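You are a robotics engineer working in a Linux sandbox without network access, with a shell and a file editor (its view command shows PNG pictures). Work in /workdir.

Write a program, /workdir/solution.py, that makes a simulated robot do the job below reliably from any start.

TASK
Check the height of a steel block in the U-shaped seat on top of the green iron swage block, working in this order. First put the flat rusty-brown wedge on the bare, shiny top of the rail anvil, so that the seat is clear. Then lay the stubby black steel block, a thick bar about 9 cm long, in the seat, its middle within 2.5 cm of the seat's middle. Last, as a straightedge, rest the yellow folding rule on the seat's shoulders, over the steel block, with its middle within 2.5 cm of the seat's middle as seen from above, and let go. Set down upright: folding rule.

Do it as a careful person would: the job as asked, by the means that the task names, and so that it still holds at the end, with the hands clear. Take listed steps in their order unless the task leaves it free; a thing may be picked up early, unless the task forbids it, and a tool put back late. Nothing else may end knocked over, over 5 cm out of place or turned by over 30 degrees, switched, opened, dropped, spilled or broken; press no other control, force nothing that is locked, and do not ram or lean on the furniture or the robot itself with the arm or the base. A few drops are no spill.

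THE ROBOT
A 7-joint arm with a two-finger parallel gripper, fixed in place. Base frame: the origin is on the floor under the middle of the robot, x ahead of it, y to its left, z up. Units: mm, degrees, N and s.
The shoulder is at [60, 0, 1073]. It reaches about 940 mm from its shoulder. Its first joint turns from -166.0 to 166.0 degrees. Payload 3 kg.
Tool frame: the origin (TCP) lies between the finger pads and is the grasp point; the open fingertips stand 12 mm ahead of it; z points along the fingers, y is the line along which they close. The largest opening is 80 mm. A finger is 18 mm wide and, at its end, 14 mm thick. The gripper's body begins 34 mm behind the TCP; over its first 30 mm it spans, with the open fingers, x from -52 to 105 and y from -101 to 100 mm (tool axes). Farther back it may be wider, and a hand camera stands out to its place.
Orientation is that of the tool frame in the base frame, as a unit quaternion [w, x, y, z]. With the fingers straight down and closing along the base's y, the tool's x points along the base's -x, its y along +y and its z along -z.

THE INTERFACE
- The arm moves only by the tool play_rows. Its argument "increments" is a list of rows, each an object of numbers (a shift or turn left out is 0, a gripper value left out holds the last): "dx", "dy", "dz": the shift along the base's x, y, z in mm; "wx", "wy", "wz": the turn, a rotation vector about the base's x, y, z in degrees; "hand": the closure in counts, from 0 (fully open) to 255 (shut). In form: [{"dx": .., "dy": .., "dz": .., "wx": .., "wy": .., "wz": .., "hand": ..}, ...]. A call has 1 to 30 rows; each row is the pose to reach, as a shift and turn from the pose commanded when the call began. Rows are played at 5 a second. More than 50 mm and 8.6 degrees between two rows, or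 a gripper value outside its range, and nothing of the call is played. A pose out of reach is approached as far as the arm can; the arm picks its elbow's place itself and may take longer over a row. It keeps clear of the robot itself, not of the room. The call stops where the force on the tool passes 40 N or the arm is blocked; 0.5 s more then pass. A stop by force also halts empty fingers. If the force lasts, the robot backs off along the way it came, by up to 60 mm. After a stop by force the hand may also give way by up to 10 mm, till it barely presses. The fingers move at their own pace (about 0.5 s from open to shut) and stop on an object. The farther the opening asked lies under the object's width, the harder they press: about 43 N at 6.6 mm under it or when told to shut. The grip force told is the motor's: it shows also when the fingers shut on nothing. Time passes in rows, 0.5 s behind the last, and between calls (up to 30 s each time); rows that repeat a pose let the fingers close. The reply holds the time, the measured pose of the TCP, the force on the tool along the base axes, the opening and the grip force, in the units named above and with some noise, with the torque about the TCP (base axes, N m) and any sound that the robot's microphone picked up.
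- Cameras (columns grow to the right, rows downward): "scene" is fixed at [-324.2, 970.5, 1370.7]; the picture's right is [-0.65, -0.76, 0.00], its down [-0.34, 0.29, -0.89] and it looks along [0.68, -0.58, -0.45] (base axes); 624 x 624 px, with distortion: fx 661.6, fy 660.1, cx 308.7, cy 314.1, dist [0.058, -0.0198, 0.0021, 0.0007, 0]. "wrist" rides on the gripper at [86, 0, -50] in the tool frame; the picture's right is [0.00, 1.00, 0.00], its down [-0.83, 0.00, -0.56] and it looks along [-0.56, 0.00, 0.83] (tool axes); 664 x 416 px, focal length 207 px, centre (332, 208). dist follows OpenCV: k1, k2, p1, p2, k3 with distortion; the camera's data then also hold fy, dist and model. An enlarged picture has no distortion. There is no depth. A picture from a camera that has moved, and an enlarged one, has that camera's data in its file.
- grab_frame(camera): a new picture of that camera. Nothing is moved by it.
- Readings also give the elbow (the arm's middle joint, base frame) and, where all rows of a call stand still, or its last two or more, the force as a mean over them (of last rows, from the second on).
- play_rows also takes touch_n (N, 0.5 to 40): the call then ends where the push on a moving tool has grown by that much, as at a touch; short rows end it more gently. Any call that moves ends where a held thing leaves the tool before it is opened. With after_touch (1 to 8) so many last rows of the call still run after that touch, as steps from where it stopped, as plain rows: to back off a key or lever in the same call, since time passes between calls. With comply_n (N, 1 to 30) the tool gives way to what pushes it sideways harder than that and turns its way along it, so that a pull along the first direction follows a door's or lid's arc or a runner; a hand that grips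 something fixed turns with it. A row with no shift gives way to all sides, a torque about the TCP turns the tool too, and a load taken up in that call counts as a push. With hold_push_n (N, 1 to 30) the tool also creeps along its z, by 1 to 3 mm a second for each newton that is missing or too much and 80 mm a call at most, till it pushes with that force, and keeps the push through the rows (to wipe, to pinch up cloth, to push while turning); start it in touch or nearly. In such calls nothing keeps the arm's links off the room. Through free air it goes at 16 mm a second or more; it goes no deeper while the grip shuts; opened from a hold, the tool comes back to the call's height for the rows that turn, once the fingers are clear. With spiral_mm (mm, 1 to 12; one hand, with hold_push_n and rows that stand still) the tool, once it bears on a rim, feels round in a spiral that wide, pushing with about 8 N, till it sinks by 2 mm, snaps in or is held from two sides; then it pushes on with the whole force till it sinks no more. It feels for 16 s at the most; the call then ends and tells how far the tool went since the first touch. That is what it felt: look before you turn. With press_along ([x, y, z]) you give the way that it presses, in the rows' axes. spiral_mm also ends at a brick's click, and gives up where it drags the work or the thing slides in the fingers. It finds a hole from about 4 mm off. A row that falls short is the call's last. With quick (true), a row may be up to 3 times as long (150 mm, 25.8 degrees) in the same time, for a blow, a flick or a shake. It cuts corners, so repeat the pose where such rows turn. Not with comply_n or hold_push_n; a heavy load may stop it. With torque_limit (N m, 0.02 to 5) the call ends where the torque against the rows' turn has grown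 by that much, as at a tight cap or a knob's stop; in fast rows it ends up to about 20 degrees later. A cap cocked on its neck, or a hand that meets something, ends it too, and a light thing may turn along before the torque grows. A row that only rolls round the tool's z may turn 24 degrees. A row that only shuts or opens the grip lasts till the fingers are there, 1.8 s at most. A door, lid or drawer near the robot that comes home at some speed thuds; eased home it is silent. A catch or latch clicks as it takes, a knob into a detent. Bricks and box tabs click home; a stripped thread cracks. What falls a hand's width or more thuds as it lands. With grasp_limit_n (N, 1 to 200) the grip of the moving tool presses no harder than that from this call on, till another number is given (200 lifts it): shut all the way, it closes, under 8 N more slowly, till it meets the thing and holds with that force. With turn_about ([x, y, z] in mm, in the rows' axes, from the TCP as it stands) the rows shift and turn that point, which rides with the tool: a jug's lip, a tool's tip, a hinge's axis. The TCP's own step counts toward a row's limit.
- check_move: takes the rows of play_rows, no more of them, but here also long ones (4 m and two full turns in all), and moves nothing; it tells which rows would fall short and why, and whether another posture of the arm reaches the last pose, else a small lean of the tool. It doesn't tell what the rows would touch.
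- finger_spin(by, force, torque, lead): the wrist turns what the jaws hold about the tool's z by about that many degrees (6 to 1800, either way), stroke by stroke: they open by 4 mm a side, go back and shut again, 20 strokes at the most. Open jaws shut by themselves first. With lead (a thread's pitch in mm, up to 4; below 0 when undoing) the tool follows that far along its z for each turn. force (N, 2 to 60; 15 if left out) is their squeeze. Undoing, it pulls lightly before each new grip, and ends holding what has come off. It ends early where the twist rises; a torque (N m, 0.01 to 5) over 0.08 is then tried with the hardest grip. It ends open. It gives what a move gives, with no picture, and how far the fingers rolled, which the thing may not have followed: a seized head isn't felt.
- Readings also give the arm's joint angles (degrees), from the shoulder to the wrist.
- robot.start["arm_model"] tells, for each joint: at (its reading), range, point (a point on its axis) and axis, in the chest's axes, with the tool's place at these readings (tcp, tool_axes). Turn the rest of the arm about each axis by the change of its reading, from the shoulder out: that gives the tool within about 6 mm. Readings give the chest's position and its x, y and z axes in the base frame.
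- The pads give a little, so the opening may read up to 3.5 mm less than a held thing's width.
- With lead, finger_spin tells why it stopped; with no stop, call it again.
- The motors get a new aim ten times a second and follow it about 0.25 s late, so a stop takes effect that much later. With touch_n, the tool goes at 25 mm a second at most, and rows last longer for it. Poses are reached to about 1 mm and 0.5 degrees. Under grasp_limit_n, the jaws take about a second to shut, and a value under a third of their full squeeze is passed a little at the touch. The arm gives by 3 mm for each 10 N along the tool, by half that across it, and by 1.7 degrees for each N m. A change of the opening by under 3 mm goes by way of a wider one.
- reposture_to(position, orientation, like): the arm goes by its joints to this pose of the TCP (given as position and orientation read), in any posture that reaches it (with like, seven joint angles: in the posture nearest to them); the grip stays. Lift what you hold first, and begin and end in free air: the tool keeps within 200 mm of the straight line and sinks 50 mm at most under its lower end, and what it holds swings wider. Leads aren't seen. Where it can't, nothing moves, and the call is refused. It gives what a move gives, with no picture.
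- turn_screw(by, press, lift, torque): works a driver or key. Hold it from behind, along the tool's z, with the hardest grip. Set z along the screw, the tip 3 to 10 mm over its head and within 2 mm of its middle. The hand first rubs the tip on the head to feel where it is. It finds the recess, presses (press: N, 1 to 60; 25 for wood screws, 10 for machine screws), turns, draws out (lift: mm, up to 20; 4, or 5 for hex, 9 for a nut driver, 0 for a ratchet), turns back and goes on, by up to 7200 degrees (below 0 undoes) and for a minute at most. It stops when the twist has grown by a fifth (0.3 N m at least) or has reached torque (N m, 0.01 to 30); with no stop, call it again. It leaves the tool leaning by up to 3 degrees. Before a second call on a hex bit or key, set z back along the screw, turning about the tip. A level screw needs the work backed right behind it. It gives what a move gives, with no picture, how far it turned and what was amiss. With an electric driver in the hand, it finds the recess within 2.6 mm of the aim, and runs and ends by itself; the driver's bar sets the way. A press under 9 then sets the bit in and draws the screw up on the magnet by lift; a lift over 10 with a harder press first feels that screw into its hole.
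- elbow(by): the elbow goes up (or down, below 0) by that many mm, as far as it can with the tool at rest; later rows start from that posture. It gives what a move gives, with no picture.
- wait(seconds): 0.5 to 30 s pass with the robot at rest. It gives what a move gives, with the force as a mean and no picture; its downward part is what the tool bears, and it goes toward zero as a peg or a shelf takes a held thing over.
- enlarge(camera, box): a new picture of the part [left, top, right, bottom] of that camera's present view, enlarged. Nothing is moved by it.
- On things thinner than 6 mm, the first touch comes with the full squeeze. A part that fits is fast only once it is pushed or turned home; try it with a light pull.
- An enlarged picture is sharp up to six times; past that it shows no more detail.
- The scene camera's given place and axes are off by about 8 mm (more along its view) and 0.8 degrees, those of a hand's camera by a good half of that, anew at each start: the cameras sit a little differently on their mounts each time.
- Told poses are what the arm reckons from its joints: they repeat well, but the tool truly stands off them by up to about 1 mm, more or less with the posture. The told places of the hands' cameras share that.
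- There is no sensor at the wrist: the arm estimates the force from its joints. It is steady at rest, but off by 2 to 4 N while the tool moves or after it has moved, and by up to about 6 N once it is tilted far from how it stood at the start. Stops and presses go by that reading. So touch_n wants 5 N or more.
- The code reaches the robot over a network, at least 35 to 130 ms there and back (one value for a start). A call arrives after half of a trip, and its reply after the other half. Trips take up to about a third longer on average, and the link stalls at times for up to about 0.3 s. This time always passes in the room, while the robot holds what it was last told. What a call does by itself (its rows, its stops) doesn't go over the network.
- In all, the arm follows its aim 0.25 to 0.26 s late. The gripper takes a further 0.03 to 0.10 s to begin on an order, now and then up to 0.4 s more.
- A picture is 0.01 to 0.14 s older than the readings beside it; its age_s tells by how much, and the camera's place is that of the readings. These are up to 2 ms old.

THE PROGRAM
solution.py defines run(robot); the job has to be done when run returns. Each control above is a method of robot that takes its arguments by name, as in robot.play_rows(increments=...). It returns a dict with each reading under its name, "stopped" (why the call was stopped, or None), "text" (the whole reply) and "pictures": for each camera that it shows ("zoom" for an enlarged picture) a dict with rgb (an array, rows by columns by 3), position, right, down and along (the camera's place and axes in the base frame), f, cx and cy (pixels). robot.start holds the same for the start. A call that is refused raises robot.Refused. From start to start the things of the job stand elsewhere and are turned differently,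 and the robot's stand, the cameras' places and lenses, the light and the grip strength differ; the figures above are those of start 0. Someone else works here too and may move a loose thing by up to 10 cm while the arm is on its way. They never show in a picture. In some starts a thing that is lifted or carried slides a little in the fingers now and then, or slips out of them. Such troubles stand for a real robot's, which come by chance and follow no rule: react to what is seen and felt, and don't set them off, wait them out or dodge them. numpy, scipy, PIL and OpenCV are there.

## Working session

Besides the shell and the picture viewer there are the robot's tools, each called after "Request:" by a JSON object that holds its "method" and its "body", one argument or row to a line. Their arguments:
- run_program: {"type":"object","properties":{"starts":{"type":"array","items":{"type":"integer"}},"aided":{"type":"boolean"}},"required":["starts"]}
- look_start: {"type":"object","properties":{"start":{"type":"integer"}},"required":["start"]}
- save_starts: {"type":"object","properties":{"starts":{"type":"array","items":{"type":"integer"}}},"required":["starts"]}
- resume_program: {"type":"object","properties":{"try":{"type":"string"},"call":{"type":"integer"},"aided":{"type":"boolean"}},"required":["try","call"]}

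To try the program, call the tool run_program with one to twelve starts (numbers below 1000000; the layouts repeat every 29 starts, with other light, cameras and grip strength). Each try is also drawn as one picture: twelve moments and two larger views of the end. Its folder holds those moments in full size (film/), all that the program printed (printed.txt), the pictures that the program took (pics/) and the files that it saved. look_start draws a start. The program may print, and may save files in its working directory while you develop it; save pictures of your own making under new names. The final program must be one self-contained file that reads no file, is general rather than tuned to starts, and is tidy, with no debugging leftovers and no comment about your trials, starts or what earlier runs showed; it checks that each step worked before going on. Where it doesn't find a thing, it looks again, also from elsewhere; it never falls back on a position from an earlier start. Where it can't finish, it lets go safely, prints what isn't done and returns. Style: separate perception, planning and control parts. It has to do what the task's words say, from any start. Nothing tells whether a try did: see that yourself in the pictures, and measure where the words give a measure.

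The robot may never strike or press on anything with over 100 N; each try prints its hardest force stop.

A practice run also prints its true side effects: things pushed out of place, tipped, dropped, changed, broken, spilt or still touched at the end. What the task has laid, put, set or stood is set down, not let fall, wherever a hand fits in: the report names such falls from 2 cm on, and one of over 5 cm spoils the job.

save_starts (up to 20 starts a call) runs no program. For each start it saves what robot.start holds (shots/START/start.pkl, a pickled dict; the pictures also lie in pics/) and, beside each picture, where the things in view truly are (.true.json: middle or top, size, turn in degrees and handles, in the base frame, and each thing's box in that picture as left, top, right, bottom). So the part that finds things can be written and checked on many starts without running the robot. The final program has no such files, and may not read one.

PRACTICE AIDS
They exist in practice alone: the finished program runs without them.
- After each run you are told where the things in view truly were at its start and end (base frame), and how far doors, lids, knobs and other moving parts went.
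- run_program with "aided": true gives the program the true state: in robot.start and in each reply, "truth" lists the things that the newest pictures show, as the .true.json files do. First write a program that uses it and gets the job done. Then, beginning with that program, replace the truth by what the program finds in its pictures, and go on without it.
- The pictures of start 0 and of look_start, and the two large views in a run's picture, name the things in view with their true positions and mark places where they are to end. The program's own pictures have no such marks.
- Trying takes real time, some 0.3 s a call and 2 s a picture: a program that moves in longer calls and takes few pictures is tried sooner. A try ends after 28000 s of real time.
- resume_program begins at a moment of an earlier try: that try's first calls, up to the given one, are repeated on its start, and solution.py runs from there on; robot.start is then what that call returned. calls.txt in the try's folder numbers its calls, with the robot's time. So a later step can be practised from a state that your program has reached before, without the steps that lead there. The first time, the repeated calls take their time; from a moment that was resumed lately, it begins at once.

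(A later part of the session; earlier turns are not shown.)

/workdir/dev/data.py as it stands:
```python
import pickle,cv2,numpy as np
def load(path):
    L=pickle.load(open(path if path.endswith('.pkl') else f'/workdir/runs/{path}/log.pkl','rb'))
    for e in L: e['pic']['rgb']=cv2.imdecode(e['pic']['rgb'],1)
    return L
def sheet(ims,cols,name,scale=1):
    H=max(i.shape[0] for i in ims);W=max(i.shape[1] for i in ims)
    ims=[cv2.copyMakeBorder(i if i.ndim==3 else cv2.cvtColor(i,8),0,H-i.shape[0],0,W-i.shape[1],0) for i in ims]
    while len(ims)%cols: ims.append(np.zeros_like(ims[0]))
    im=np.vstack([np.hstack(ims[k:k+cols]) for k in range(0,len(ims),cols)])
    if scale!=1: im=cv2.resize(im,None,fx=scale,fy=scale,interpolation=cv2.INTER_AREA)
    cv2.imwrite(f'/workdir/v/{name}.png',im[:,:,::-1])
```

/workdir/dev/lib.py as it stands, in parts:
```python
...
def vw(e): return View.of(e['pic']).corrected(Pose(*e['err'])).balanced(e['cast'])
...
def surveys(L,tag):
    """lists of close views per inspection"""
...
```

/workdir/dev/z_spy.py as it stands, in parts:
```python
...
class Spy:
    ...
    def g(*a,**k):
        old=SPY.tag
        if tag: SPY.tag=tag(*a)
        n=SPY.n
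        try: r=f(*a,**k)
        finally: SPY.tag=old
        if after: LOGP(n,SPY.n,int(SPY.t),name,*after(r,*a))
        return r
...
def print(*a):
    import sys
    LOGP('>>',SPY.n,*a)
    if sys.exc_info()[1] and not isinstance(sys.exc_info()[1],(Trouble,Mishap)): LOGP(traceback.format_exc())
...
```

Request:
{"method": "run_program", "body": {
  "starts": [99,101,116,118,119,120,121,125,127,131,134,135],
  "aided": true
}}

```text
start 99: the program ran to its end; ended at 296 s after 200 calls; force stops 0; side effects: none; picture: runs/017_start99/film.png
truly, at the start (base frame, mm): rusty wedge middle [485.0, 45.0, 1019.0], turned 90.0 degrees; anvil face top [636.0, 204.0, 845.0], turned 47.0 degrees; stubby steel bar middle [670.0, -104.0, 718.0], turned 90.0 degrees; swage groove top [485.0, 44.0, 985.0], turned 47.0 degrees; folding rule middle [670.0, -450.0, 722.0], turned 90.0 degrees; swage block middle [470.0, 29.0, 931.0], turned 47.0 degrees
truly, at the end (base frame, mm): rusty wedge middle [633.0, 204.0, 849.0], turned 47.0 degrees; anvil face top [636.0, 204.0, 845.0], turned 47.0 degrees; stubby steel bar middle [493.0, 36.0, 997.0], turned 137.0 degrees; folding rule middle [483.0, 43.0, 1032.0], turned -133.0 degrees; swage block middle [470.0, 29.0, 930.0], turned 47.0 degrees
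truly, parts that move: chain link turns from 0 (shut) to 80 (open) degrees: 0 at the start, 0 to 0 on the way, 0 at the end; chain link turns from 0 (shut) to 80 (open) degrees: -3.7 at the start, -3.7 to -3.7 on the way, -3.7 at the end; chain link turns from 0 (shut) to 80 (open) degrees: 2 at the start, 0 to 2 on the way, 0 at the end; chain link turns from 0 (shut) to 80 (open) degrees: 2 at the start, 2 to 2 on the way, 2 at the end; chain link turns from 0 (shut) to 80 (open) degrees: -1 at the start, -1 to -1 on the way, -1 at the end; chain link turns from 0 (shut) to 80 (open) degrees: 5.3 at the start, 5.3 to 5.3 on the way, 5.3 at the end; chain link turns from 0 (shut) to 80 (open) degrees: -6.9 at the start, -6.9 to -6.9 on the way, -6.9 at the end; chain link turns from 0 (shut) to 80 (open) degrees: 1.7 at the start, 1.7 to 1.7 on the way, 1.7 at the end

start 101: the program ran to its end; ended at 183 s after 155 calls; force stops 0; side effects: rusty wedge was dropped, not set down; picture: runs/017_start101/film.png
truly, at the start (base frame, mm): rusty wedge middle [585.0, 195.0, 1019.0], turned 90.0 degrees; anvil face top [736.0, 354.0, 845.0], turned 47.0 degrees; stubby steel bar middle [770.0, 46.0, 718.0], turned 90.0 degrees; swage groove top [584.0, 195.0, 985.0], turned 47.0 degrees; folding rule middle [770.0, -300.0, 722.0], turned 90.0 degrees; swage block middle [570.0, 179.0, 931.0], turned 47.0 degrees
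truly, at the end (base frame, mm): rusty wedge middle [960.0, -53.0, 707.0], turned -75.0 degrees; anvil face top [736.0, 354.0, 845.0], turned 47.0 degrees; stubby steel bar middle [770.0, 46.0, 718.0], turned 90.0 degrees; swage groove top [584.0, 195.0, 985.0], turned 47.0 degrees; folding rule middle [770.0, -300.0, 722.0], turned 90.0 degrees; swage block middle [570.0, 179.0, 931.0], turned 47.0 degrees
truly, parts that move: chain link turns from 0 (shut) to 80 (open) degrees: 2 at the start, 2 to 2 on the way, 2 at the end; chain link turns from 0 (shut) to 80 (open) degrees: -6.9 at the start, -6.9 to -6.9 on the way, -6.9 at the end; chain link turns from 0 (shut) to 80 (open) degrees: 5.3 at the start, 5.3 to 5.3 on the way, 5.3 at the end; chain link turns from 0 (shut) to 80 (open) degrees: -1 at the start, -1 to -1 on the way, -1 at the end; chain link turns from 0 (shut) to 80 (open) degrees: 1.7 at the start, 1.7 to 1.7 on the way, 1.7 at the end; chain link turns from 0 (shut) to 80 (open) degrees: 0 at the start, 0 to 0 on the way, 0 at the end; chain link turns from 0 (shut) to 80 (open) degrees: -3.7 at the start, -3.7 to -3.7 on the way, -3.7 at the end; chain link turns from 0 (shut) to 80 (open) degrees: -5 at the start, -5 to -5 on the way, -5 at the end

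start 116: the program ran to its end; ended at 248 s after 168 calls; force stops 0; side effects: none; picture: runs/017_start116/film.png
truly, at the start (base frame, mm): rusty wedge middle [240.0, 516.0, 1019.0], turned 135.0 degrees; anvil face top [235.0, 735.0, 845.0], turned 92.0 degrees; stubby steel bar middle [477.0, 542.0, 718.0], turned 135.0 degrees; swage groove top [241.0, 515.0, 985.0], turned 92.0 degrees; folding rule middle [721.0, 297.0, 722.0], turned 135.0 degrees; swage block middle [241.0, 494.0, 931.0], turned 92.0 degrees
truly, at the end (base frame, mm): rusty wedge middle [233.0, 734.0, 849.0], turned -88.0 degrees; anvil face top [235.0, 735.0, 845.0], turned 92.0 degrees; stubby steel bar middle [253.0, 516.0, 997.0], turned -178.0 degrees; swage groove top [241.0, 515.0, 985.0], turned 92.0 degrees; folding rule middle [240.0, 513.0, 1032.0], turned -88.0 degrees; swage block middle [241.0, 494.0, 930.0], turned 92.0 degrees
truly, parts that move: chain link turns from 0 (shut) to 80 (open) degrees: -5 at the start, -5 to -5 on the way, -5 at the end; chain link turns from 0 (shut) to 80 (open) degrees: 2.5 at the start, 2.5 to 2.5 on the way, 2.5 at the end; chain link turns from 0 (shut) to 80 (open) degrees: 2 at the start, 2 to 2 on the way, 2 at the end; chain link turns from 0 (shut) to 80 (open) degrees: 1.7 at the start, 1.7 to 1.7 on the way, 1.7 at the end; chain link turns from 0 (shut) to 80 (open) degrees: 2 at the start, 2 to 2 on the way, 2 at the end; chain link turns from 0 (shut) to 80 (open) degrees: -0.8 at the start, -0.8 to -0.8 on the way, -0.8 at the end; chain link turns from 0 (shut) to 80 (open) degrees: -1 at the start, -1 to -1 on the way, -1 at the end; chain link turns from 0 (shut) to 80 (open) degrees: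 -3.7 at the start, -3.7 to -3.7 on the way, -3.7 at the end

start 118: the program ran to its end; ended at 271 s after 181 calls; force stops 0; side effects: none; picture: runs/017_start118/film.png
truly, at the start (base frame, mm): rusty wedge middle [382.0, 374.0, 1019.0], turned 135.0 degrees; anvil face top [376.0, 594.0, 845.0], turned 92.0 degrees; stubby steel bar middle [618.0, 400.0, 718.0], turned 135.0 degrees; swage groove top [382.0, 374.0, 985.0], turned 92.0 degrees; folding rule middle [863.0, 156.0, 722.0], turned 135.0 degrees; swage block middle [383.0, 353.0, 931.0], turned 92.0 degrees
truly, at the end (base frame, mm): rusty wedge middle [375.0, 592.0, 849.0], turned 92.0 degrees; anvil face top [376.0, 594.0, 845.0], turned 92.0 degrees; stubby steel bar middle [394.0, 375.0, 997.0], turned -178.0 degrees; swage groove top [382.0, 374.0, 985.0], turned 92.0 degrees; folding rule middle [383.0, 370.0, 1032.0], turned 92.0 degrees; swage block middle [383.0, 353.0, 930.0], turned 92.0 degrees
truly, parts that move: chain link turns from 0 (shut) to 80 (open) degrees: 0 at the start, 0 to 0 on the way, 0 at the end; chain link turns from 0 (shut) to 80 (open) degrees: -3.7 at the start, -3.7 to -3.7 on the way, -3.7 at the end; chain link turns from 0 (shut) to 80 (open) degrees: 2 at the start, 2 to 2 on the way, 2 at the end; chain link turns from 0 (shut) to 80 (open) degrees: -6.9 at the start, -6.9 to -6.9 on the way, -6.9 at the end; chain link turns from 0 (shut) to 80 (open) degrees: 5.3 at the start, 5.3 to 5.3 on the way, 5.3 at the end; chain link turns from 0 (shut) to 80 (open) degrees: -1 at the start, -1 to -1 on the way, -1 at the end; chain link turns from 0 (shut) to 80 (open) degrees: -5 at the start, -5 to -5 on the way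, -5 at the end; chain link turns from 0 (shut) to 80 (open) degrees: 2.5 at the start, 2.5 to 2.5 on the way, 2.5 at the end

start 119: the program ran to its end; ended at 392 s after 280 calls; force stops 0; side effects: none; picture: runs/017_start119/film.png
truly, at the start (base frame, mm): rusty wedge middle [410.0, -346.0, 1019.0], turned 45.0 degrees; anvil face top [629.0, -341.0, 845.0], turned 2.0 degrees; stubby steel bar middle [436.0, -583.0, 718.0], turned 45.0 degrees; swage groove top [409.0, -347.0, 985.0], turned 2.0 degrees; folding rule middle [191.0, -827.0, 722.0], turned 45.0 degrees; swage block middle [388.0, -347.0, 931.0], turned 2.0 degrees
truly, at the end (base frame, mm): rusty wedge middle [626.0, -339.0, 849.0], turned 2.0 degrees; anvil face top [629.0, -341.0, 845.0], turned 2.0 degrees; stubby steel bar middle [410.0, -358.0, 997.0], turned 92.0 degrees; swage groove top [409.0, -347.0, 985.0], turned 2.0 degrees; folding rule middle [398.0, -346.0, 1032.0], turned 2.0 degrees; swage block middle [388.0, -347.0, 930.0], turned 2.0 degrees; chain link middle [489.0, -445.0, 724.0], turned to 0.0 degrees (shut 0.0, open 80.0)
truly, parts that move: chain link turns from 0 (shut) to 80 (open) degrees: 2 at the start, 0 to 2 on the way, 0 at the end; chain link turns from 0 (shut) to 80 (open) degrees: -5 at the start, -5 to -5 on the way, -5 at the end; chain link turns from 0 (shut) to 80 (open) degrees: 2.5 at the start, 2.5 to 2.5 on the way, 2.5 at the end; chain link turns from 0 (shut) to 80 (open) degrees: 2 at the start, 2 to 2 on the way, 2 at the end; chain link turns from 0 (shut) to 80 (open) degrees: 1.7 at the start, 1.7 to 1.7 on the way, 1.7 at the end; chain link turns from 0 (shut) to 80 (open) degrees: 2 at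 the start, 2 to 2 on the way, 2 at the end; chain link turns from 0 (shut) to 80 (open) degrees: -0.8 at the start, -0.8 to -0.8 on the way, -0.8 at the end; chain link turns from 0 (shut) to 80 (open) degrees: -1 at the start, -1 to -1 on the way, -1 at the end

start 120: the program ran to its end; ended at 570 s after 382 calls; force stops 0; side effects: none; picture: runs/017_start120/film.png
truly, at the start (base frame, mm): rusty wedge middle [311.0, 445.0, 1019.0], turned 135.0 degrees; anvil face top [306.0, 665.0, 845.0], turned 92.0 degrees; stubby steel bar middle [547.0, 471.0, 718.0], turned 135.0 degrees; swage groove top [311.0, 445.0, 985.0], turned 92.0 degrees; folding rule middle [792.0, 226.0, 722.0], turned 135.0 degrees; swage block middle [312.0, 424.0, 931.0], turned 92.0 degrees
truly, at the end (base frame, mm): rusty wedge middle [305.0, 661.0, 849.0], turned -88.0 degrees; anvil face top [306.0, 665.0, 845.0], turned 92.0 degrees; stubby steel bar middle [299.0, 444.0, 997.0], turned -178.0 degrees; swage groove top [311.0, 445.0, 985.0], turned 92.0 degrees; folding rule middle [311.0, 440.0, 1032.0], turned 92.0 degrees; swage block middle [312.0, 424.0, 930.0], turned 92.0 degrees
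truly, parts that move: chain link turns from 0 (shut) to 80 (open) degrees: 2 at the start, 2 to 2 on the way, 2 at the end; chain link turns from 0 (shut) to 80 (open) degrees: -6.9 at the start, -6.9 to -6.9 on the way, -6.9 at the end; chain link turns from 0 (shut) to 80 (open) degrees: 5.3 at the start, 5.3 to 5.3 on the way, 5.3 at the end; chain link turns from 0 (shut) to 80 (open) degrees: -1 at the start, -1 to -1 on the way, -1 at the end; chain link turns from 0 (shut) to 80 (open) degrees: 2 at the start, 0 to 2 on the way, 2 at the end; chain link turns from 0 (shut) to 80 (open) degrees: 0 at the start, 0 to 0 on the way, 0 at the end; chain link turns from 0 (shut) to 80 (open) degrees: -3.7 at the start, -3.7 to -3.7 on the way, -3.7 at the end; chain link turns from 0 (shut) to 80 (open) degrees: -5 at the start, -5 to -5 on the way, -5 at the end

start 121: the program ran to its end; ended at 406 s after 298 calls; force stops 0; side effects: none; picture: runs/017_start121/film.png
truly, at the start (base frame, mm): rusty wedge middle [346.0, 480.0, 1019.0], turned 135.0 degrees; anvil face top [341.0, 700.0, 845.0], turned 92.0 degrees; stubby steel bar middle [583.0, 506.0, 718.0], turned 135.0 degrees; swage groove top [347.0, 480.0, 985.0], turned 92.0 degrees; folding rule middle [827.0, 262.0, 722.0], turned 135.0 degrees; swage block middle [347.0, 459.0, 931.0], turned 92.0 degrees
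truly, at the end (base frame, mm): rusty wedge middle [339.0, 694.0, 849.0], turned -88.0 degrees; anvil face top [341.0, 700.0, 845.0], turned 92.0 degrees; stubby steel bar middle [332.0, 480.0, 997.0], turned -178.0 degrees; swage groove top [347.0, 480.0, 985.0], turned 92.0 degrees; folding rule middle [347.0, 475.0, 1032.0], turned 92.0 degrees; swage block middle [347.0, 459.0, 930.0], turned 92.0 degrees
truly, parts that move: chain link turns from 0 (shut) to 80 (open) degrees: 2 at the start, 2 to 2 on the way, 2 at the end; chain link turns from 0 (shut) to 80 (open) degrees: -6.9 at the start, -6.9 to -6.9 on the way, -6.9 at the end; chain link turns from 0 (shut) to 80 (open) degrees: 5.3 at the start, 5.3 to 5.3 on the way, 5.3 at the end; chain link turns from 0 (shut) to 80 (open) degrees: 2 at the start, 2 to 2 on the way, 2 at the end; chain link turns from 0 (shut) to 80 (open) degrees: -1 at the start, -1 to -1 on the way, -1 at the end; chain link turns from 0 (shut) to 80 (open) degrees: 0 at the start, 0 to 0 on the way, 0 at the end; chain link turns from 0 (shut) to 80 (open) degrees: -3.7 at the start, -3.7 to -3.7 on the way, -3.7 at the end; chain link turns from 0 (shut) to 80 (open) degrees: -5 at the start, -5 to -5 on the way, -5 at the end

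start 125: the program ran to its end; ended at 384 s after 269 calls; force stops 0; side effects: rule tipped; rule on the floor; picture: runs/017_start125/film.png
truly, at the start (base frame, mm): rusty wedge middle [480.0, -205.0, 1019.0], turned 45.0 degrees; anvil face top [700.0, -200.0, 845.0], turned 2.0 degrees; stubby steel bar middle [506.0, -441.0, 718.0], turned 45.0 degrees; swage groove top [480.0, -205.0, 985.0], turned 2.0 degrees; folding rule middle [261.0, -686.0, 722.0], turned 45.0 degrees; swage block middle [459.0, -206.0, 931.0], turned 2.0 degrees
truly, at the end (base frame, mm): rusty wedge middle [697.0, -197.0, 849.0], turned -178.0 degrees; anvil face top [700.0, -200.0, 845.0], turned 2.0 degrees; stubby steel bar middle [480.0, -216.0, 997.0], turned 92.0 degrees; swage groove top [480.0, -205.0, 985.0], turned 2.0 degrees; folding rule middle [72.0, -419.0, 8.0], turned 62.0 degrees; swage block middle [459.0, -206.0, 931.0], turned 2.0 degrees
truly, parts that move: chain link turns from 0 (shut) to 80 (open) degrees: 0 at the start, 0 to 0 on the way, 0 at the end; chain link turns from 0 (shut) to 80 (open) degrees: -3.7 at the start, -3.7 to -3.7 on the way, -3.7 at the end; chain link turns from 0 (shut) to 80 (open) degrees: 2 at the start, 2 to 2 on the way, 2 at the end; chain link turns from 0 (shut) to 80 (open) degrees: -6.9 at the start, -6.9 to -6.9 on the way, -6.9 at the end; chain link turns from 0 (shut) to 80 (open) degrees: -5 at the start, -5 to -5 on the way, -5 at the end; chain link turns from 0 (shut) to 80 (open) degrees: 2 at the start, 2 to 2 on the way, 2 at the end; chain link turns from 0 (shut) to 80 (open) degrees: 2.5 at the start, 2.5 to 2.5 on the way, 2.5 at the end; chain link turns from 0 (shut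) to 80 (open) degrees: 1.7 at the start, 1.7 to 1.7 on the way, 1.7 at the end

start 127: the program ran to its end; ended at 303 s after 202 calls; force stops 0; side effects: none; picture: runs/017_start127/film.png
truly, at the start (base frame, mm): rusty wedge middle [485.0, 95.0, 1019.0], turned 90.0 degrees; anvil face top [636.0, 254.0, 845.0], turned 47.0 degrees; stubby steel bar middle [670.0, -54.0, 718.0], turned 90.0 degrees; swage groove top [485.0, 94.0, 985.0], turned 47.0 degrees; folding rule middle [670.0, -400.0, 722.0], turned 90.0 degrees; swage block middle [470.0, 79.0, 931.0], turned 47.0 degrees
truly, at the end (base frame, mm): rusty wedge middle [633.0, 254.0, 849.0], turned -133.0 degrees; anvil face top [636.0, 254.0, 845.0], turned 47.0 degrees; stubby steel bar middle [495.0, 85.0, 997.0], turned 137.0 degrees; swage groove top [485.0, 94.0, 985.0], turned 47.0 degrees; folding rule middle [483.0, 92.0, 1032.0], turned -133.0 degrees; swage block middle [470.0, 79.0, 930.0], turned 47.0 degrees
truly, parts that move: chain link turns from 0 (shut) to 80 (open) degrees: 2 at the start, 2 to 2 on the way, 2 at the end; chain link turns from 0 (shut) to 80 (open) degrees: -6.9 at the start, -6.9 to -6.9 on the way, -6.9 at the end; chain link turns from 0 (shut) to 80 (open) degrees: 5.3 at the start, 5.3 to 5.3 on the way, 5.3 at the end; chain link turns from 0 (shut) to 80 (open) degrees: -1 at the start, -1 to -1 on the way, -1 at the end; chain link turns from 0 (shut) to 80 (open) degrees: 2 at the start, 0 to 2 on the way, 2 at the end; chain link turns from 0 (shut) to 80 (open) degrees: 0 at the start, 0 to 0 on the way, 0 at the end; chain link turns from 0 (shut) to 80 (open) degrees: -3.7 at the start, -3.7 to -3.7 on the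 way, -3.7 at the end; chain link turns from 0 (shut) to 80 (open) degrees: 1.7 at the start, 1.7 to 1.7 on the way, 1.7 at the end

start 131: the program ran to its end; ended at 369 s after 252 calls; force stops 0; side effects: none; picture: runs/017_start131/film.png
truly, at the start (base frame, mm): rusty wedge middle [382.0, 445.0, 1019.0], turned 135.0 degrees; anvil face top [376.0, 665.0, 845.0], turned 92.0 degrees; stubby steel bar middle [618.0, 471.0, 718.0], turned 135.0 degrees; swage groove top [382.0, 445.0, 985.0], turned 92.0 degrees; folding rule middle [863.0, 226.0, 722.0], turned 135.0 degrees; swage block middle [383.0, 424.0, 931.0], turned 92.0 degrees
truly, at the end (base frame, mm): rusty wedge middle [375.0, 664.0, 849.0], turned -88.0 degrees; anvil face top [376.0, 665.0, 845.0], turned 92.0 degrees; stubby steel bar middle [371.0, 444.0, 997.0], turned -178.0 degrees; swage groove top [382.0, 445.0, 985.0], turned 92.0 degrees; folding rule middle [381.0, 440.0, 1032.0], turned 92.0 degrees; swage block middle [383.0, 424.0, 930.0], turned 92.0 degrees
truly, parts that move: chain link turns from 0 (shut) to 80 (open) degrees: -1 at the start, -3.7 to 2 on the way, 0 at the end; chain link turns from 0 (shut) to 80 (open) degrees: -6.9 at the start, -6.9 to -6.9 on the way, -6.9 at the end; chain link turns from 0 (shut) to 80 (open) degrees: 5.3 at the start, 5.3 to 5.3 on the way, 5.3 at the end; chain link turns from 0 (shut) to 80 (open) degrees: -1 at the start, -1 to -1 on the way, -1 at the end; chain link turns from 0 (shut) to 80 (open) degrees: 2 at the start, 2 to 2 on the way, 2 at the end; chain link turns from 0 (shut) to 80 (open) degrees: 0 at the start, 0 to 0 on the way, 0 at the end; chain link turns from 0 (shut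) to 80 (open) degrees: -3.7 at the start, -3.7 to -3.7 on the way, -3.7 at the end; chain link turns from 0 (shut) to 80 (open) degrees: -5 at the start, -5 to -5 on the way, -5 at the end

start 134: the program ran to its end; ended at 299 s after 205 calls; force stops 0; side effects: none; picture: runs/017_start134/film.png
truly, at the start (base frame, mm): rusty wedge middle [382.0, 445.0, 1019.0], turned 135.0 degrees; anvil face top [376.0, 665.0, 845.0], turned 92.0 degrees; stubby steel bar middle [618.0, 471.0, 718.0], turned 135.0 degrees; swage groove top [382.0, 445.0, 985.0], turned 92.0 degrees; folding rule middle [863.0, 226.0, 722.0], turned 135.0 degrees; swage block middle [383.0, 424.0, 931.0], turned 92.0 degrees
truly, at the end (base frame, mm): rusty wedge middle [376.0, 662.0, 849.0], turned -88.0 degrees; anvil face top [376.0, 665.0, 845.0], turned 92.0 degrees; stubby steel bar middle [395.0, 445.0, 997.0], turned -178.0 degrees; swage groove top [382.0, 445.0, 985.0], turned 92.0 degrees; folding rule middle [382.0, 441.0, 1032.0], turned 92.0 degrees; swage block middle [383.0, 424.0, 930.0], turned 92.0 degrees
truly, parts that move: chain link turns from 0 (shut) to 80 (open) degrees: 2 at the start, 1.7 to 2 on the way, 1.7 at the end; chain link turns from 0 (shut) to 80 (open) degrees: 2 at the start, 2 to 2 on the way, 2 at the end; chain link turns from 0 (shut) to 80 (open) degrees: -6.9 at the start, -6.9 to -6.9 on the way, -6.9 at the end; chain link turns from 0 (shut) to 80 (open) degrees: 5.3 at the start, 5.3 to 5.3 on the way, 5.3 at the end; chain link turns from 0 (shut) to 80 (open) degrees: 0 at the start, 0 to 0 on the way, 0 at the end; chain link turns from 0 (shut) to 80 (open) degrees: -3.7 at the start, -3.7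 to -3.7 on the way, -3.7 at the end; chain link turns from 0 (shut) to 80 (open) degrees: -1 at the start, -1 to -1 on the way, -1 at the end; chain link turns from 0 (shut) to 80 (open) degrees: -5 at the start, -5 to -5 on the way, -5 at the end

start 135: the program ran to its end; ended at 270 s after 168 calls; force stops 0; side effects: none; picture: runs/017_start135/film.png
truly, at the start (base frame, mm): rusty wedge middle [382.0, 445.0, 1019.0], turned 135.0 degrees; anvil face top [376.0, 665.0, 845.0], turned 92.0 degrees; stubby steel bar middle [618.0, 471.0, 718.0], turned 135.0 degrees; swage groove top [382.0, 445.0, 985.0], turned 92.0 degrees; folding rule middle [863.0, 226.0, 722.0], turned 135.0 degrees; swage block middle [383.0, 424.0, 931.0], turned 92.0 degrees
truly, at the end (base frame, mm): rusty wedge middle [375.0, 664.0, 849.0], turned -87.0 degrees; anvil face top [376.0, 665.0, 845.0], turned 92.0 degrees; stubby steel bar middle [395.0, 445.0, 997.0], turned -178.0 degrees; swage groove top [382.0, 445.0, 985.0], turned 92.0 degrees; folding rule middle [382.0, 441.0, 1032.0], turned 92.0 degrees; swage block middle [383.0, 424.0, 930.0], turned 92.0 degrees
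truly, parts that move: chain link turns from 0 (shut) to 80 (open) degrees: -6.9 at the start, -6.9 to -6.9 on the way, -6.9 at the end; chain link turns from 0 (shut) to 80 (open) degrees: 5.3 at the start, 5.3 to 5.3 on the way, 5.3 at the end; chain link turns from 0 (shut) to 80 (open) degrees: -1 at the start, -1 to -1 on the way, -1 at the end; chain link turns from 0 (shut) to 80 (open) degrees: 2 at the start, 2 to 2 on the way, 2 at the end; chain link turns from 0 (shut) to 80 (open) degrees: 2 at the start, -0.8 to 2 on the way, 2 at the end; chain link turns from 0 (shut) to 80 (open) degrees: 0 at the start, 0 to 0 on the way, 0 at the end; chain link turns from 0 (shut) to 80 (open) degrees: -3.7 at the start, -3.7 to -3.7 on the way, -3.7 at the end; chain link turns from 0 (shut) to 80 (open) degrees: -5 at the start, -5 to -5 on the way, -5 at the end
```

```bash
cd /workdir; cat > dev/ev.sh <<'EOF'
#!/bin/sh
# events of a batch
for d in /workdir/runs/$1_*; do echo "== ${d##*/}"; grep -h "^>>\|left t\|thud\|REFUSED\|Traceback\|Error" $d/log.txt | grep -v "Done\.\|Not done" | cut -c1-${2:-130}; done
EOF
chmod +x dev/ev.sh; dev/ev.sh 017; cut -c1-150 runs/017_start101/log.txt | head -24
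```

```text
== 017_start101
  stop 67 carry  [ 4.  3. 74.] heard: thud
>> 67 The wedge: it slipped out of the fingers.
>> 155 Stopped: the hand can't get at it.
== 017_start116
== 017_start118
== 017_start119
  stop 103 carry row 6: the held thing left th [  -1. -256. -236.]
>> 103 The steel block: it slipped out of the fingers.
  stop 191 carry row 11: the held thing left t [ -41. -169.  115.] heard: thud, thud
>> 191 The folding rule: it slipped out of the fingers.
== 017_start120
  stop 104 carry row 7: the held thing left th [  -2. -256.  -71.]
>> 104 The steel block: it slipped out of the fingers.
  stop 151 carry row 7: the held thing left th [ -28. -318.  -86.]
>> 151 The steel block: it slipped out of the fingers.
  stop 226 carry row 11: the held thing left t [-107. -231.  116.] heard: thud
>> 226 The folding rule: it slipped out of the fingers.
>> 277 The folding rule: it no longer lies where it was seen.
  stop 302 carry row 7: the held thing left th [ -87. -184.  115.] heard: thud
>> 302 The folding rule: it slipped out of the fingers.
== 017_start121
  stop 105 carry row 8: the held thing left th [  2. -90. 117.] heard: thud, thud
>> 105 The steel block: it slipped out of the fingers.
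== 017_start125
  stop 145 carry row 13: the held thing left t [ -94. -204.  116.] heard: thud, thud, thud
>> 145 The folding rule: it slipped out of the fingers.
>> 269 Stopped: the folding rule wasn't found.
== 017_start127
  stop 104 carry row 14: the held thing left t [  -3. -256.  108.] heard: thud
>> 104 The steel block: it slipped out of the fingers.
== 017_start131
>> 104 The steel block: the fingers didn't get hold of it.
  stop 141 carry  [ -72. -302.  116.] heard: thud
>> 141 The steel block: it slipped out of the fingers.
== 017_start134
>> 104 The steel block: the fingers didn't get hold of it.
== 017_start135
== 017_start99
>> 99 The steel block: it no longer lies where it was seen.
10 48 53 measure_workplace True [584.3 193.8 984.4] 706.1 [ 218.   -0. -139.] [ 1.6 -2.6 -0.6]
58 58 63 locate wedge 0.55 [ 2. -0. 34.] err [-0.  -0.7 -0.3  0.9 -0.  -0. ] tilt 2
63 63 74 confirm wedge 1 0.58 err [-0.  -0.6 -0.3  0.5 -0.  -0. ] tilt 2
63 66 80 take True wedge held [ 4.2 -0.1  9.6] lean 0 open 32.0 w 16.3 21.6 q [ 19   5   2 119   0  56 -70] room [47.]
  stop 67 carry  [ 4.  3. 74.] heard: thud
>> 67 The wedge: it slipped out of the fingers.
78 78 93 locate wedge 0.09 [-38. -44.   1.] err [-278.6 -308.2  278.2  -55.4   -0.    -0. ] tilt 178
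87 87 103 locate wedge 0.18 [ 165.  -38. -143.] err [-391.3 -138.9  134.6  -58.2    0.    -0. ] tilt 178
97 97 113 locate wedge 0.12 [ 93. -29.  -4.] err [-360.3 -204.9  273.8  -62.     0.     0. ] tilt 178
106 106 123 locate wedge 0.16 [ 218.  -42. -107.] err [-415.2  -91.4  170.2  -54.4   -0.     0. ] tilt 178
115 115 134 locate wedge 0.31 [-183.   19. -258.] err [-255.3 -464.6   19.4   33.    -0.    -0. ] tilt 178
124 124 146 locate wedge 0.18 [-162.  -60. -272.] err [-198.8 -404.2    5.7  -65.9    0.     0. ] tilt 178
133 133 159 locate wedge 0.27 [ 276.   54. -271.] err [-527.2  -93.2    6.   -72.6    0.     0. ] tilt 178
142 142 171 locate wedge 0.65 [  75. -443. -275.] err [ 0.1 -0.6  2.2  2.  -0.   0. ] tilt 178
155 155 183 locate wedge 0.64 [  75. -443. -276.] err [ 0.5 -0.9  1.8  0.8 -0.   0. ] tilt 178
>> 155 Stopped: the hand can't get at it.
>> 155 Not done: put the wedge on the rail anvil; lay the steel block in the seat; rest the folding rule upright on the seat's shoulders.
END rusty  [  76. -443. -277.] 58 178 stubby [  19. -237. -266.] 43 0 foldin [-234. -473. -262.] 43 0
```

```bash
cd /workdir && for d in runs/017_* runs/014_* runs/012_*; do echo "${d##*/} $(grep -h 'take True' $d/log.txt | sed 's/.* w \([0-9.]*\) \([0-9.]*\) q.*/\2/' | tr '\n' ' ' | cut -c1-60) slips: $(grep -c 'slipped' $d/log.txt)"; done; sed -n 64,69p runs/017_start101/calls.txt; ls runs/017_start101/film | head -20; grep -h "carry\|slide" runs/017_start1{19,20,21,25,27,31}/log.txt | grep -v stop | cut -c1-130
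```

```text
017_start101 21.6  slips: 1
017_start116 38.8 39.3 38.4  slips: 0
017_start118 28.6 28.9 28.7  slips: 0
017_start119 27.0 27.4 27.1 27.0 26.8  slips: 2
017_start120 30.1 29.7 29.9 29.8 30.1 29.6 29.9  slips: 4
017_start121 36.1 35.8 36.2 36.0  slips: 1
017_start125 26.1 25.8 25.9  slips: 1
017_start127 32.6 32.0 32.2 32.3  slips: 1
017_start131 29.3 28.7 28.9 29.0  slips: 1
017_start134 24.7 25.4 24.8  slips: 0
017_start135 21.2 21.4 21.1  slips: 0
017_start99 21.2 20.9 20.9  slips: 0
014_start101 23.0 22.0  slips: 1
014_start87 23.8 23.7 24.2 24.0  slips: 1
014_start90 31.4 31.0 30.8 31.4  slips: 1
014_start96 29.8 30.4 29.8 27.8  slips: 1
014_start99 0.0  slips: 0
012_start32  slips: 3
012_start4  slips: 0
012_start46  slips: 1
64 77.3 s play_rows
65 79.4 s play_rows
66 80.8 s play_rows
67 82.6 s play_rows
68 83.9 s play_rows
69 85.5 s play_rows
00_0s.png
01_13s.png
02_32s.png
03_46s.png
04_64s.png
05_77s.png
06_94s.png
07_106s.png
08_128s.png
09_143s.png
10_169s.png
11_183s.png
65 67 83 carry [ 218.    0. -122.] q [-34  20   3  93  -2  67 -32] slide [ 0.  -0.2 -2.1] tilt 2
135 138 193 carry [ -0. -41.  14.] q [-140   36  105  119  -36   75 -113] slide [-1.2  0.3  0.3] tilt 0
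254 257 359 carry [-65.  -5.  47.] q [-66  32  -1  87  38 144 -58] slide [-0.7  0.3 -0.4] tilt 0
65 67 95 carry [ 218.   -1. -123.] q [  59   30   14   78   -7   72 -199] slide [ 2.6  0.7 -4.7] tilt 8
183 186 279 carry [-0. 40. 14.] q [  47  -12   16  127    3   64 -120] slide [ 0.3  0.4 -2. ] tilt 176
356 359 537 carry [47.  0. 51.] q [ 14  20  60  97 -23  93 -14] slide [ 1.4 -0.5  0.1] tilt 0
65 67 85 carry [ 218.   -1. -124.] q [  57   42   20   60  -13   80 -199] slide [ 1.4  0.6 -1.6] tilt 3
232 235 307 carry [ 0. 44. 21.] q [  47   -6   18  122   -8   59 -113] slide [-0.3 -0.6 -4.5] tilt 89
270 275 374 carry [47. -1. 51.] q [ 51  14  14  95  -8  81 -26] slide [-0.7 -1.  -1.6] tilt 0
65 67 86 carry [ 214.    1. -122.] q [ -23   21    6   92   -2   67 -198] slide [-0.1 -0.1  0.6] tilt 2
102 105 148 carry [ -0. -40.  14.] q [ -65  -14   32  127    8   65 -129] slide [-0.3 -0.1 -0.3] tilt 0
65 67 89 carry [ 217.    0. -123.] q [  19   14    5  102   -2   64 -202] slide [0.9 0.3 0.1] tilt 3
136 139 202 carry [ -1. -40.  14.] q [ -20  -18   26  132    8   65 -135] slide [-0.7  1.1 -2.7] tilt 90
174 179 272 carry [-3. -0. 51.] q [ -6 -22  17 137   7  65 -41] slide [ 0.3  0.5 -1.4] tilt 0
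65 67 92 carry [ 220.    0. -119.] q [  49   39   24   66  -15   78 -200] slide [-0.3 -0.3 -2. ] tilt 3
186 189 272 carry [-0. 40. 14.] q [  41   -6   16  121    2   65 -125] slide [-1.4 -0.1  0.7] tilt 45
224 229 339 carry [47.  0. 52.] q [ 49  17  14  90 -14  92 -27] slide [-1.1  0.4  1.2] tilt 0
```

View /workdir/runs/017_start125/film.png

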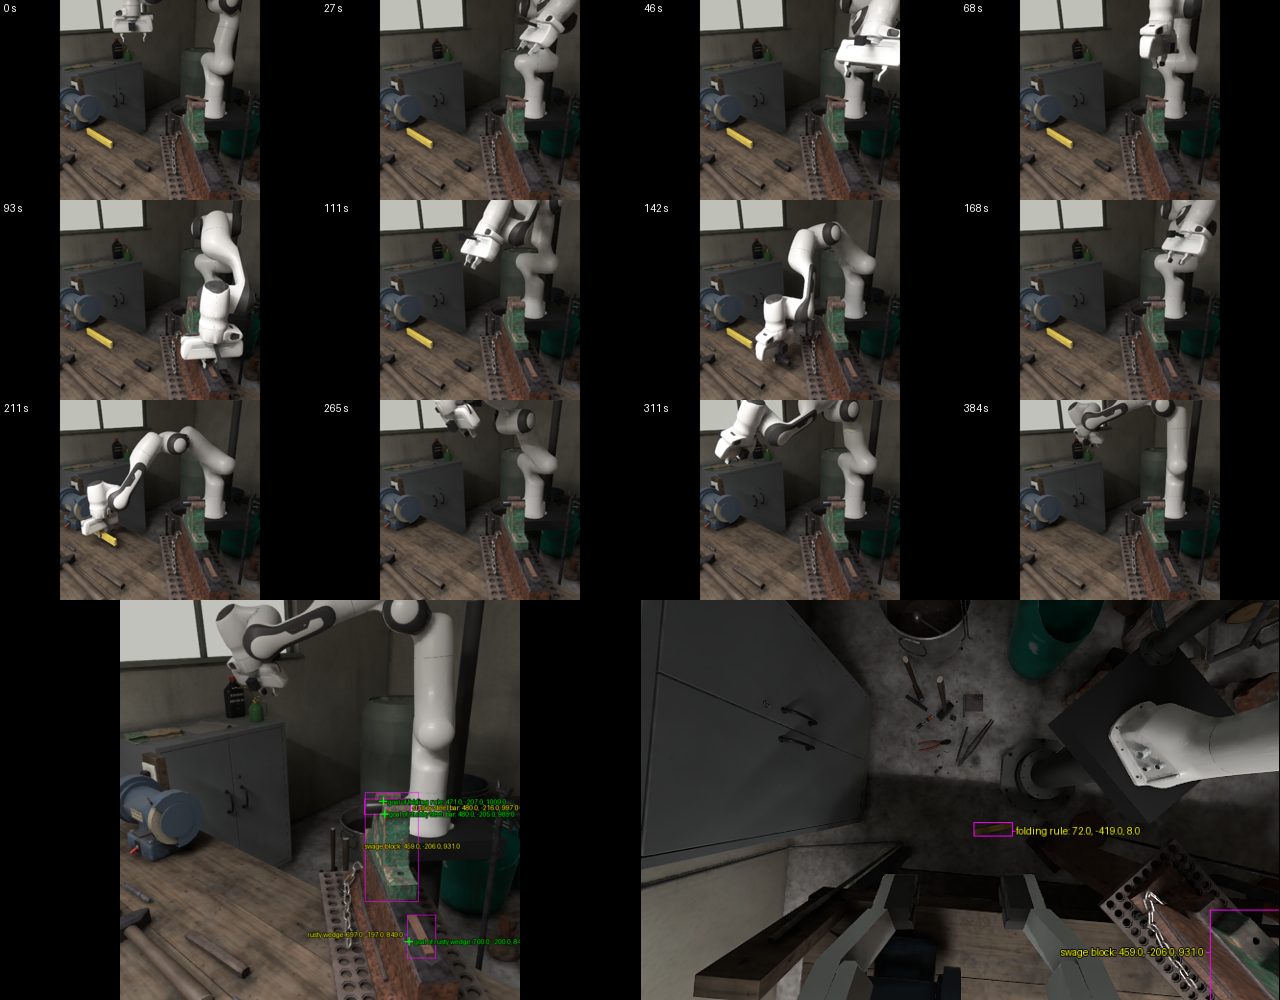

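```bash
cd /workdir && for s in 119 120 121 127 131 134; do echo "== $s"; awk '/slipped|hold of|no longer/{print;f=1;next} f&&/locate/{print} /take/{if(f)print; f=0}' runs/017_start$s/log.txt | sed 's/  */ /g' | cut -c1-112; done; ls runs/017_start121/pics | wc -l
```

```text
== 119
>> 103 The steel block: it slipped out of the fingers.
127 127 162 locate steel block 0.68 [ 15. -236. -264.] err [ 0.8 1.2 4.1 -0. 0. 0. ] tilt 0
132 135 185 take True steel block held [-28.6 -0.3 1. ] lean 0 open 48.0 w 24.5 27.1 q [-94 70 45 82 -57 53 -79]
>> 191 The folding rule: it slipped out of the fingers.
224 224 304 locate folding rule 0.51 [-103. -262. -271.] err [ 0.3 0.3 1.7 0. -0. 90. ] tilt 90
237 237 315 locate folding rule 0.72 [-103. -261. -275.] err [ 1.1 0.5 -1.9 0. -0. 90. ] tilt 90
251 254 350 take True folding rule held [-55.1 -0. 4.5] lean 0 open 52.0 w 33.7 26.8 q [ -72 54 0 92 -1 34 -109]
== 120
>> 104 The steel block: it slipped out of the fingers.
128 128 182 locate steel block 0.50 [ -16. -292. -266.] err [ 0.1 0.2 1.7 -0.7 0. -0. ] tilt 90
141 141 194 locate steel block 0.70 [ -16. -292. -265.] err [ 0. 0.2 2.5 -0.6 0. -0. ] tilt 90
146 149 217 take True steel block held [-28.3 -0.5 1.3] lean 0 open 48.0 w 25.7 29.9 q [ 36 59 2 81 -2 40 -120] 
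>> 151 The steel block: it slipped out of the fingers.
175 175 247 locate steel block 0.69 [ -68. -312. -265.] err [ 0.2 0.3 2.8 0. 0. -0. ] tilt 180
180 183 270 take True steel block held [27.9 -0.5 0.9] lean 0 open 48.0 w 25.7 29.8 q [ 34 52 2 96 -2 33 -134] r
>> 226 The folding rule: it slipped out of the fingers.
259 259 383 locate folding rule 0.55 [-145. -309. -262.] err [-1.6 0.8 1.1 0.2 -0. -0. ] tilt 0
272 272 394 locate folding rule 0.71 [-145. -308. -264.] err [ 0.1 0.6 -0.8 0.4 -0. 0. ] tilt 0
>> 277 The folding rule: it no longer lies where it was seen.
291 291 426 locate folding rule 0.72 [-145. -308. -264.] err [ 0.2 0.6 -0.3 0.2 0. -0. ] tilt 0
296 299 450 take True folding rule held [-0.1 0.5 3.5] lean 0 open 42.5 w 16.8 29.6 q [ 27 48 2 102 -2 30 34] ro
>> 302 The folding rule: it slipped out of the fingers.
335 335 488 locate folding rule 0.58 [-123. -258. -263.] err [ 0.4 0.8 0.2 0.1 -0. -0. ] tilt 0
348 348 500 locate folding rule 0.70 [-123. -258. -265.] err [ 0.5 0.7 -1.5 -0. -0. -0. ] tilt 0
353 356 528 take True folding rule held [45.9 -0.6 21.4] lean 20 open 42.5 w 16.8 29.9 q [ 20 41 8 119 -87 10 -8
== 121
>> 105 The steel block: it slipped out of the fingers.
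129 129 169 locate steel block 0.09 [ 15. -107. -269.] err [266.3 121.6 -2.3 -48.3 0. 0. ] tilt 90
138 138 180 locate steel block 0.30 [ -20. -389. -262.] err [ 6.1 6.1 5.3 11.3 0. 0. ] tilt 90
148 148 191 locate steel block 0.13 [141. 21. 14.] err [440.4 79.9 281.1 -59.6 -0. 0. ] tilt 90
157 157 200 locate steel block 0.24 [ 157. -20. -137.] err [413.7 45.1 130.2 -64. -0. 0. ] tilt 90
166 166 211 locate steel block 0.20 [-256. 227. -273.] err [412.2 525.4 -6.1 29.1 -0. -0. ] tilt 90
175 175 222 locate steel block 0.24 [-208. -78. -269.] err [175.9 327.2 -2.4 31. 0. 0. ] tilt 90
184 184 234 locate steel block 0.33 [ 269. -17. -139.] err [474.2 -49.6 127.4 -51.4 -0. -0. ] tilt 90
193 193 243 locate steel block 0.23 [ 210. -21. -138.] err [440. -1.1 128.5 -58. 0. 0. ] tilt 90
193 193 243 locate steel block 0.32 [ 214. -22. -136.] err [441.5 -4.7 131.1 -57.5 -0. 0. ] tilt 90
202 202 253 locate steel block 0.24 [ 266. 16. -136.] err [501.3 -30.4 131.1 -67.2 -0. -0. ] tilt 90
211 211 265 locate steel block 0.51 [ -18. -397. -266.] err [ 0.7 0.3 0.7 -0.4 0. -0. ] tilt 90
224 224 276 locate steel block 0.53 [ -19. -397. -265.] err [ 0.5 0.7 1.8 -0.3 0. -0. ] tilt 90
229 232 298 take True steel block held [26.7 0.3 12.9] lean 13 open 48.0 w 26.5 36.2 q [ 37 77 1 48 -9 42 -106] 
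== 127
>> 104 The steel block: it slipped out of the fingers.
128 128 171 locate steel block 0.69 [ -33. -241. -266.] err [ 1. -0.4 0. 0.3 0. -0. ] tilt 90
133 136 193 take True steel block held [-28. -0.4 1. ] lean 0 open 48.0 w 25.9 32.2 q [-24 42 11 116 -19 23 -58]
== 131
>> 104 The steel block: the fingers didn't get hold of it.
118 118 167 locate steel block 0.49 [ -39. -304. -264.] err [ 0.9 1.4 3.3 0.3 0. -0. ] tilt 0
131 131 178 locate steel block 0.67 [ -39. -304. -264.] err [ 0.6 1.2 3.2 0.2 0. -0. ] tilt 0
136 139 201 take True steel block held [-27.8 -0. 1.1] lean 0 open 48.0 w 24.4 28.7 q [ 30 68 3 62 -3 50 -101] r
>> 141 The steel block: it slipped out of the fingers.
165 165 229 locate steel block 0.59 [-118. -296. -266.] err [ 1. 0.3 0.7 -0.6 -0. 0. ] tilt 45
178 178 240 locate steel block 0.61 [-118. -295. -265.] err [ 1.1 0.3 2.5 -0.6 0. 0. ] tilt 45
183 186 263 take True steel block held [28.1 -0.3 1.2] lean 0 open 48.0 w 26.0 28.9 q [ 29 54 1 90 -1 35 -143] r
== 134
>> 104 The steel block: the fingers didn't get hold of it.
118 118 158 locate steel block 0.72 [ -40. -193. -267.] err [ 0.1 1.1 -0.3 0.2 0. -0. ] tilt 0
131 131 171 locate steel block 0.70 [ -40. -193. -264.] err [ 0. 0.8 2.9 0.3 0. -0. ] tilt 0
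136 139 193 take True steel block held [-28.2 0.9 1.5] lean 0 open 48.0 w 24.5 25.4 q [ -1 64 42 93 -56 47 -63] 
240
```

```bash
cd /workdir && cat > dev/t1.py <<'EOF'
exec(open('/workdir/dev/lib.py').read())
L=load('017_start121')
S=surveys(L,'inspect:steel block')
print([ (g[0]['n'],len(g)) for g in S])
G=[e for e in L if e['tag'] in('inspect:steel block','find:steel block') and e['n']>105]
print([e['n'] for e in G])
ims=[np.clip(vw(e).image*1.5,0,255).astype(np.uint8) for e in G]
sheet([ims[1],ims[3]],1,'a',1)
print(ims[1].shape)
EOF
python3 dev/t1.py
```

```text
[(84, 4), (119, 4), (142, 4), (151, 4), (187, 4), (196, 4), (214, 4), (243, 4)]
[119, 120, 122, 123, 125, 126, 128, 129, 132, 134, 136, 138, 142, 144, 146, 148, 151, 153, 155, 157, 160, 162, 164, 166, 169, 171, 173, 175, 178, 180, 182, 184, 187, 189, 191, 193, 196, 198, 200, 202, 205, 207, 209, 211, 214, 215, 217, 218, 220, 221, 223, 224, 243, 245, 247, 249]
(416, 664, 3)
```

View /workdir/v/a.png

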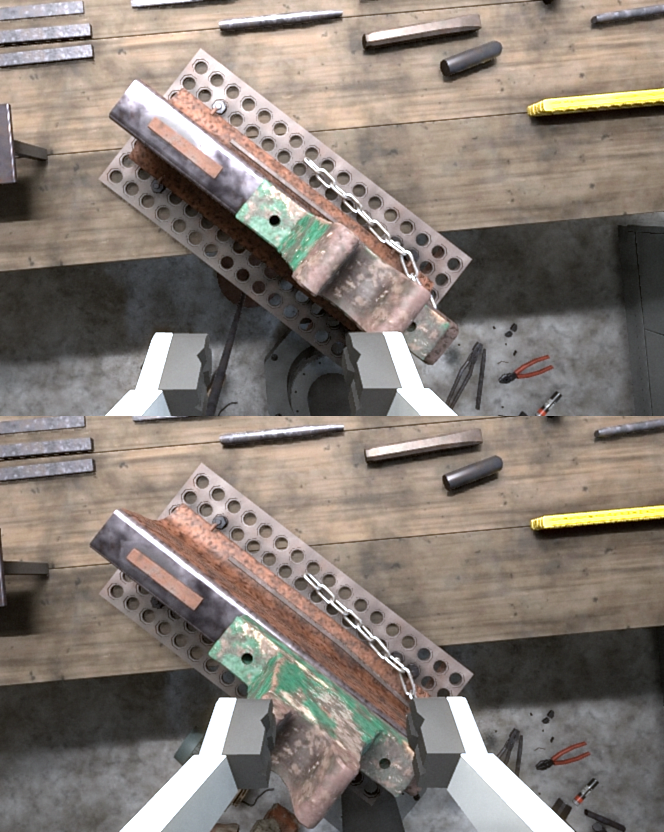

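```bash
cd /workdir && cat > solution.py <<'EOF'
import numpy as np
def run(robot):
    def w(o):
        t=o.get('truth',[]); t=t['things'] if isinstance(t,dict) else t
        return [(x['centre'],x['tilt']) for x in t if 'wedge' in x['name']]
    o=robot.play_rows(increments=[{"hand":255}]*6,grasp_limit_n=8); print(o['position'],o['grip_width'],o['grip_force'],w(o))
    for rows in ([{"dz":7.5*k} for k in (1,2,3,4,4,4)],[{"dz":z} for z in (1,1,1)],[{"dx":7*k,"dy":7*k} for k in range(1,16)]):
        o=robot.play_rows(increments=rows); print(o['time_s'],o['position'],o['grip_width'],o['grip_force'],o['stopped'],w(o))
    robot.wait(seconds=1)
EOF
```

```text
(no output)
```

Request:
{"method": "resume_program", "body": {
  "try": "017_start101",
  "call": 65,
  "aided": true
}}

```text
start 101: the program ran to its end; ended at 91 s after 5 calls; force stops 0; side effects: rusty wedge was let fall 4 cm into its place; picture: runs/018_start101/film.png
truly, at the start (base frame, mm): rusty wedge middle [585.0, 195.0, 1019.0], turned 90.0 degrees; anvil face top [736.0, 354.0, 845.0], turned 47.0 degrees; stubby steel bar middle [770.0, 46.0, 718.0], turned 90.0 degrees; swage groove top [584.0, 195.0, 985.0], turned 47.0 degrees; folding rule middle [770.0, -300.0, 722.0], turned 90.0 degrees; swage block middle [570.0, 179.0, 931.0], turned 47.0 degrees
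truly, at the end (base frame, mm): rusty wedge middle [596.0, 183.0, 989.0], turned 137.0 degrees; anvil face top [736.0, 354.0, 845.0], turned 47.0 degrees; stubby steel bar middle [770.0, 46.0, 718.0], turned 90.0 degrees; swage groove top [584.0, 195.0, 985.0], turned 47.0 degrees; folding rule middle [770.0, -300.0, 722.0], turned 90.0 degrees; swage block middle [570.0, 179.0, 931.0], turned 47.0 degrees; chain link middle [710.0, 182.0, 724.0], turned to 0.0 degrees (shut 0.0, open 80.0); chain link middle [688.0, 163.0, 724.0], turned to -3.7 degrees (shut 0.0, open 80.0); chain link middle [667.0, 144.0, 724.0], turned to -0.8 degrees (shut 0.0, open 80.0); chain link middle [645.0, 125.0, 724.0], turned to 2.0 degrees (shut 0.0, open 80.0); chain link middle [623.0, 106.0, 725.0], turned to -5.0 degrees (shut 0.0, open 80.0); chain link middle [597.0, 87.0, 728.0], turned to 2.5 degrees (shut 0.0, open 80.0); chain link middle [572.0, 66.0, 733.0], turned to 1.7 degrees (shut 0.0, open 80.0); chain link middle [543.0, 50.0, 738.0], turned to -1.0 degrees (shut 0.0, open 80.0); round hot punch middle [953.0, 210.0, 713.0], turned 91.0 degrees
truly, parts that move: chain link turns from 0 (shut) to 80 (open) degrees: 2 at the start, 2 to 2 on the way, 2 at the end; chain link turns from 0 (shut) to 80 (open) degrees: -6.9 at the start, -6.9 to -6.9 on the way, -6.9 at the end; chain link turns from 0 (shut) to 80 (open) degrees: 5.3 at the start, 5.3 to 5.3 on the way, 5.3 at the end; chain link turns from 0 (shut) to 80 (open) degrees: -1 at the start, -1 to -1 on the way, -1 at the end; chain link turns from 0 (shut) to 80 (open) degrees: 1.7 at the start, 1.7 to 1.7 on the way, 1.7 at the end; chain link turns from 0 (shut) to 80 (open) degrees: 0 at the start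, 0 to 0 on the way, 0 at the end; chain link turns from 0 (shut) to 80 (open) degrees: -3.7 at the start, -3.7 to -3.7 on the way, -3.7 at the end; chain link turns from 0 (shut) to 80 (open) degrees: -5 at the start, -5 to -5 on the way, -5 at the end
[585.5, 199.2, 1028.7] 17.0 5.7 [([585.0, 195.0, 1019.0], 2)]
84.7 [585.3, 198.7, 1058.3] 0.0 5.2 stopped in row 6: the held thing left the tool; the commanded pose is now the measured one [([596.0, 183.0, 989.0], 4)]
85.9 [585.3, 199.0, 1059.6] 0.0 5.5 None [([596.0, 183.0, 989.0], 4)]
89.4 [690.2, 304.1, 1059.1] 0.0 5.3 None [([596.0, 183.0, 989.0], 4)]
```

```bash
cd /workdir && cat > solution.py <<'EOF'
import numpy as np
def run(robot):
    def w(o):
        t=o.get('truth',[]); t=t['things'] if isinstance(t,dict) else t
        return [(x['centre'],x['tilt']) for x in t if 'wedge' in x['name']]
    robot.play_rows(increments=[{"hand":172}]*3)
    o=robot.play_rows(increments=[{"dy":-10}]*3);o=robot.play_rows(increments=[{"dz":-k} for k in (2,4,5.5,5.5,5.5)],touch_n=7); print(o['position'],o['stopped'],o['force'])
    o=robot.play_rows(increments=[{"hand":255}]*6,grasp_limit_n=8); print(o['position'],o['grip_width'],o['grip_force'],w(o))
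    for rows in ([{"dz":7.5*k} for k in (1,2,3,4,4,4)],[{"dz":z} for z in (5,10,10)],[{"dx":7*k,"dy":7*k} for k in range(1,16)]):
        o=robot.play_rows(increments=rows); print(o['time_s'],o['position'],o['grip_width'],o['grip_force'],o['stopped'],w(o))
    robot.wait(seconds=1)
EOF
```

```text
(no output)
```

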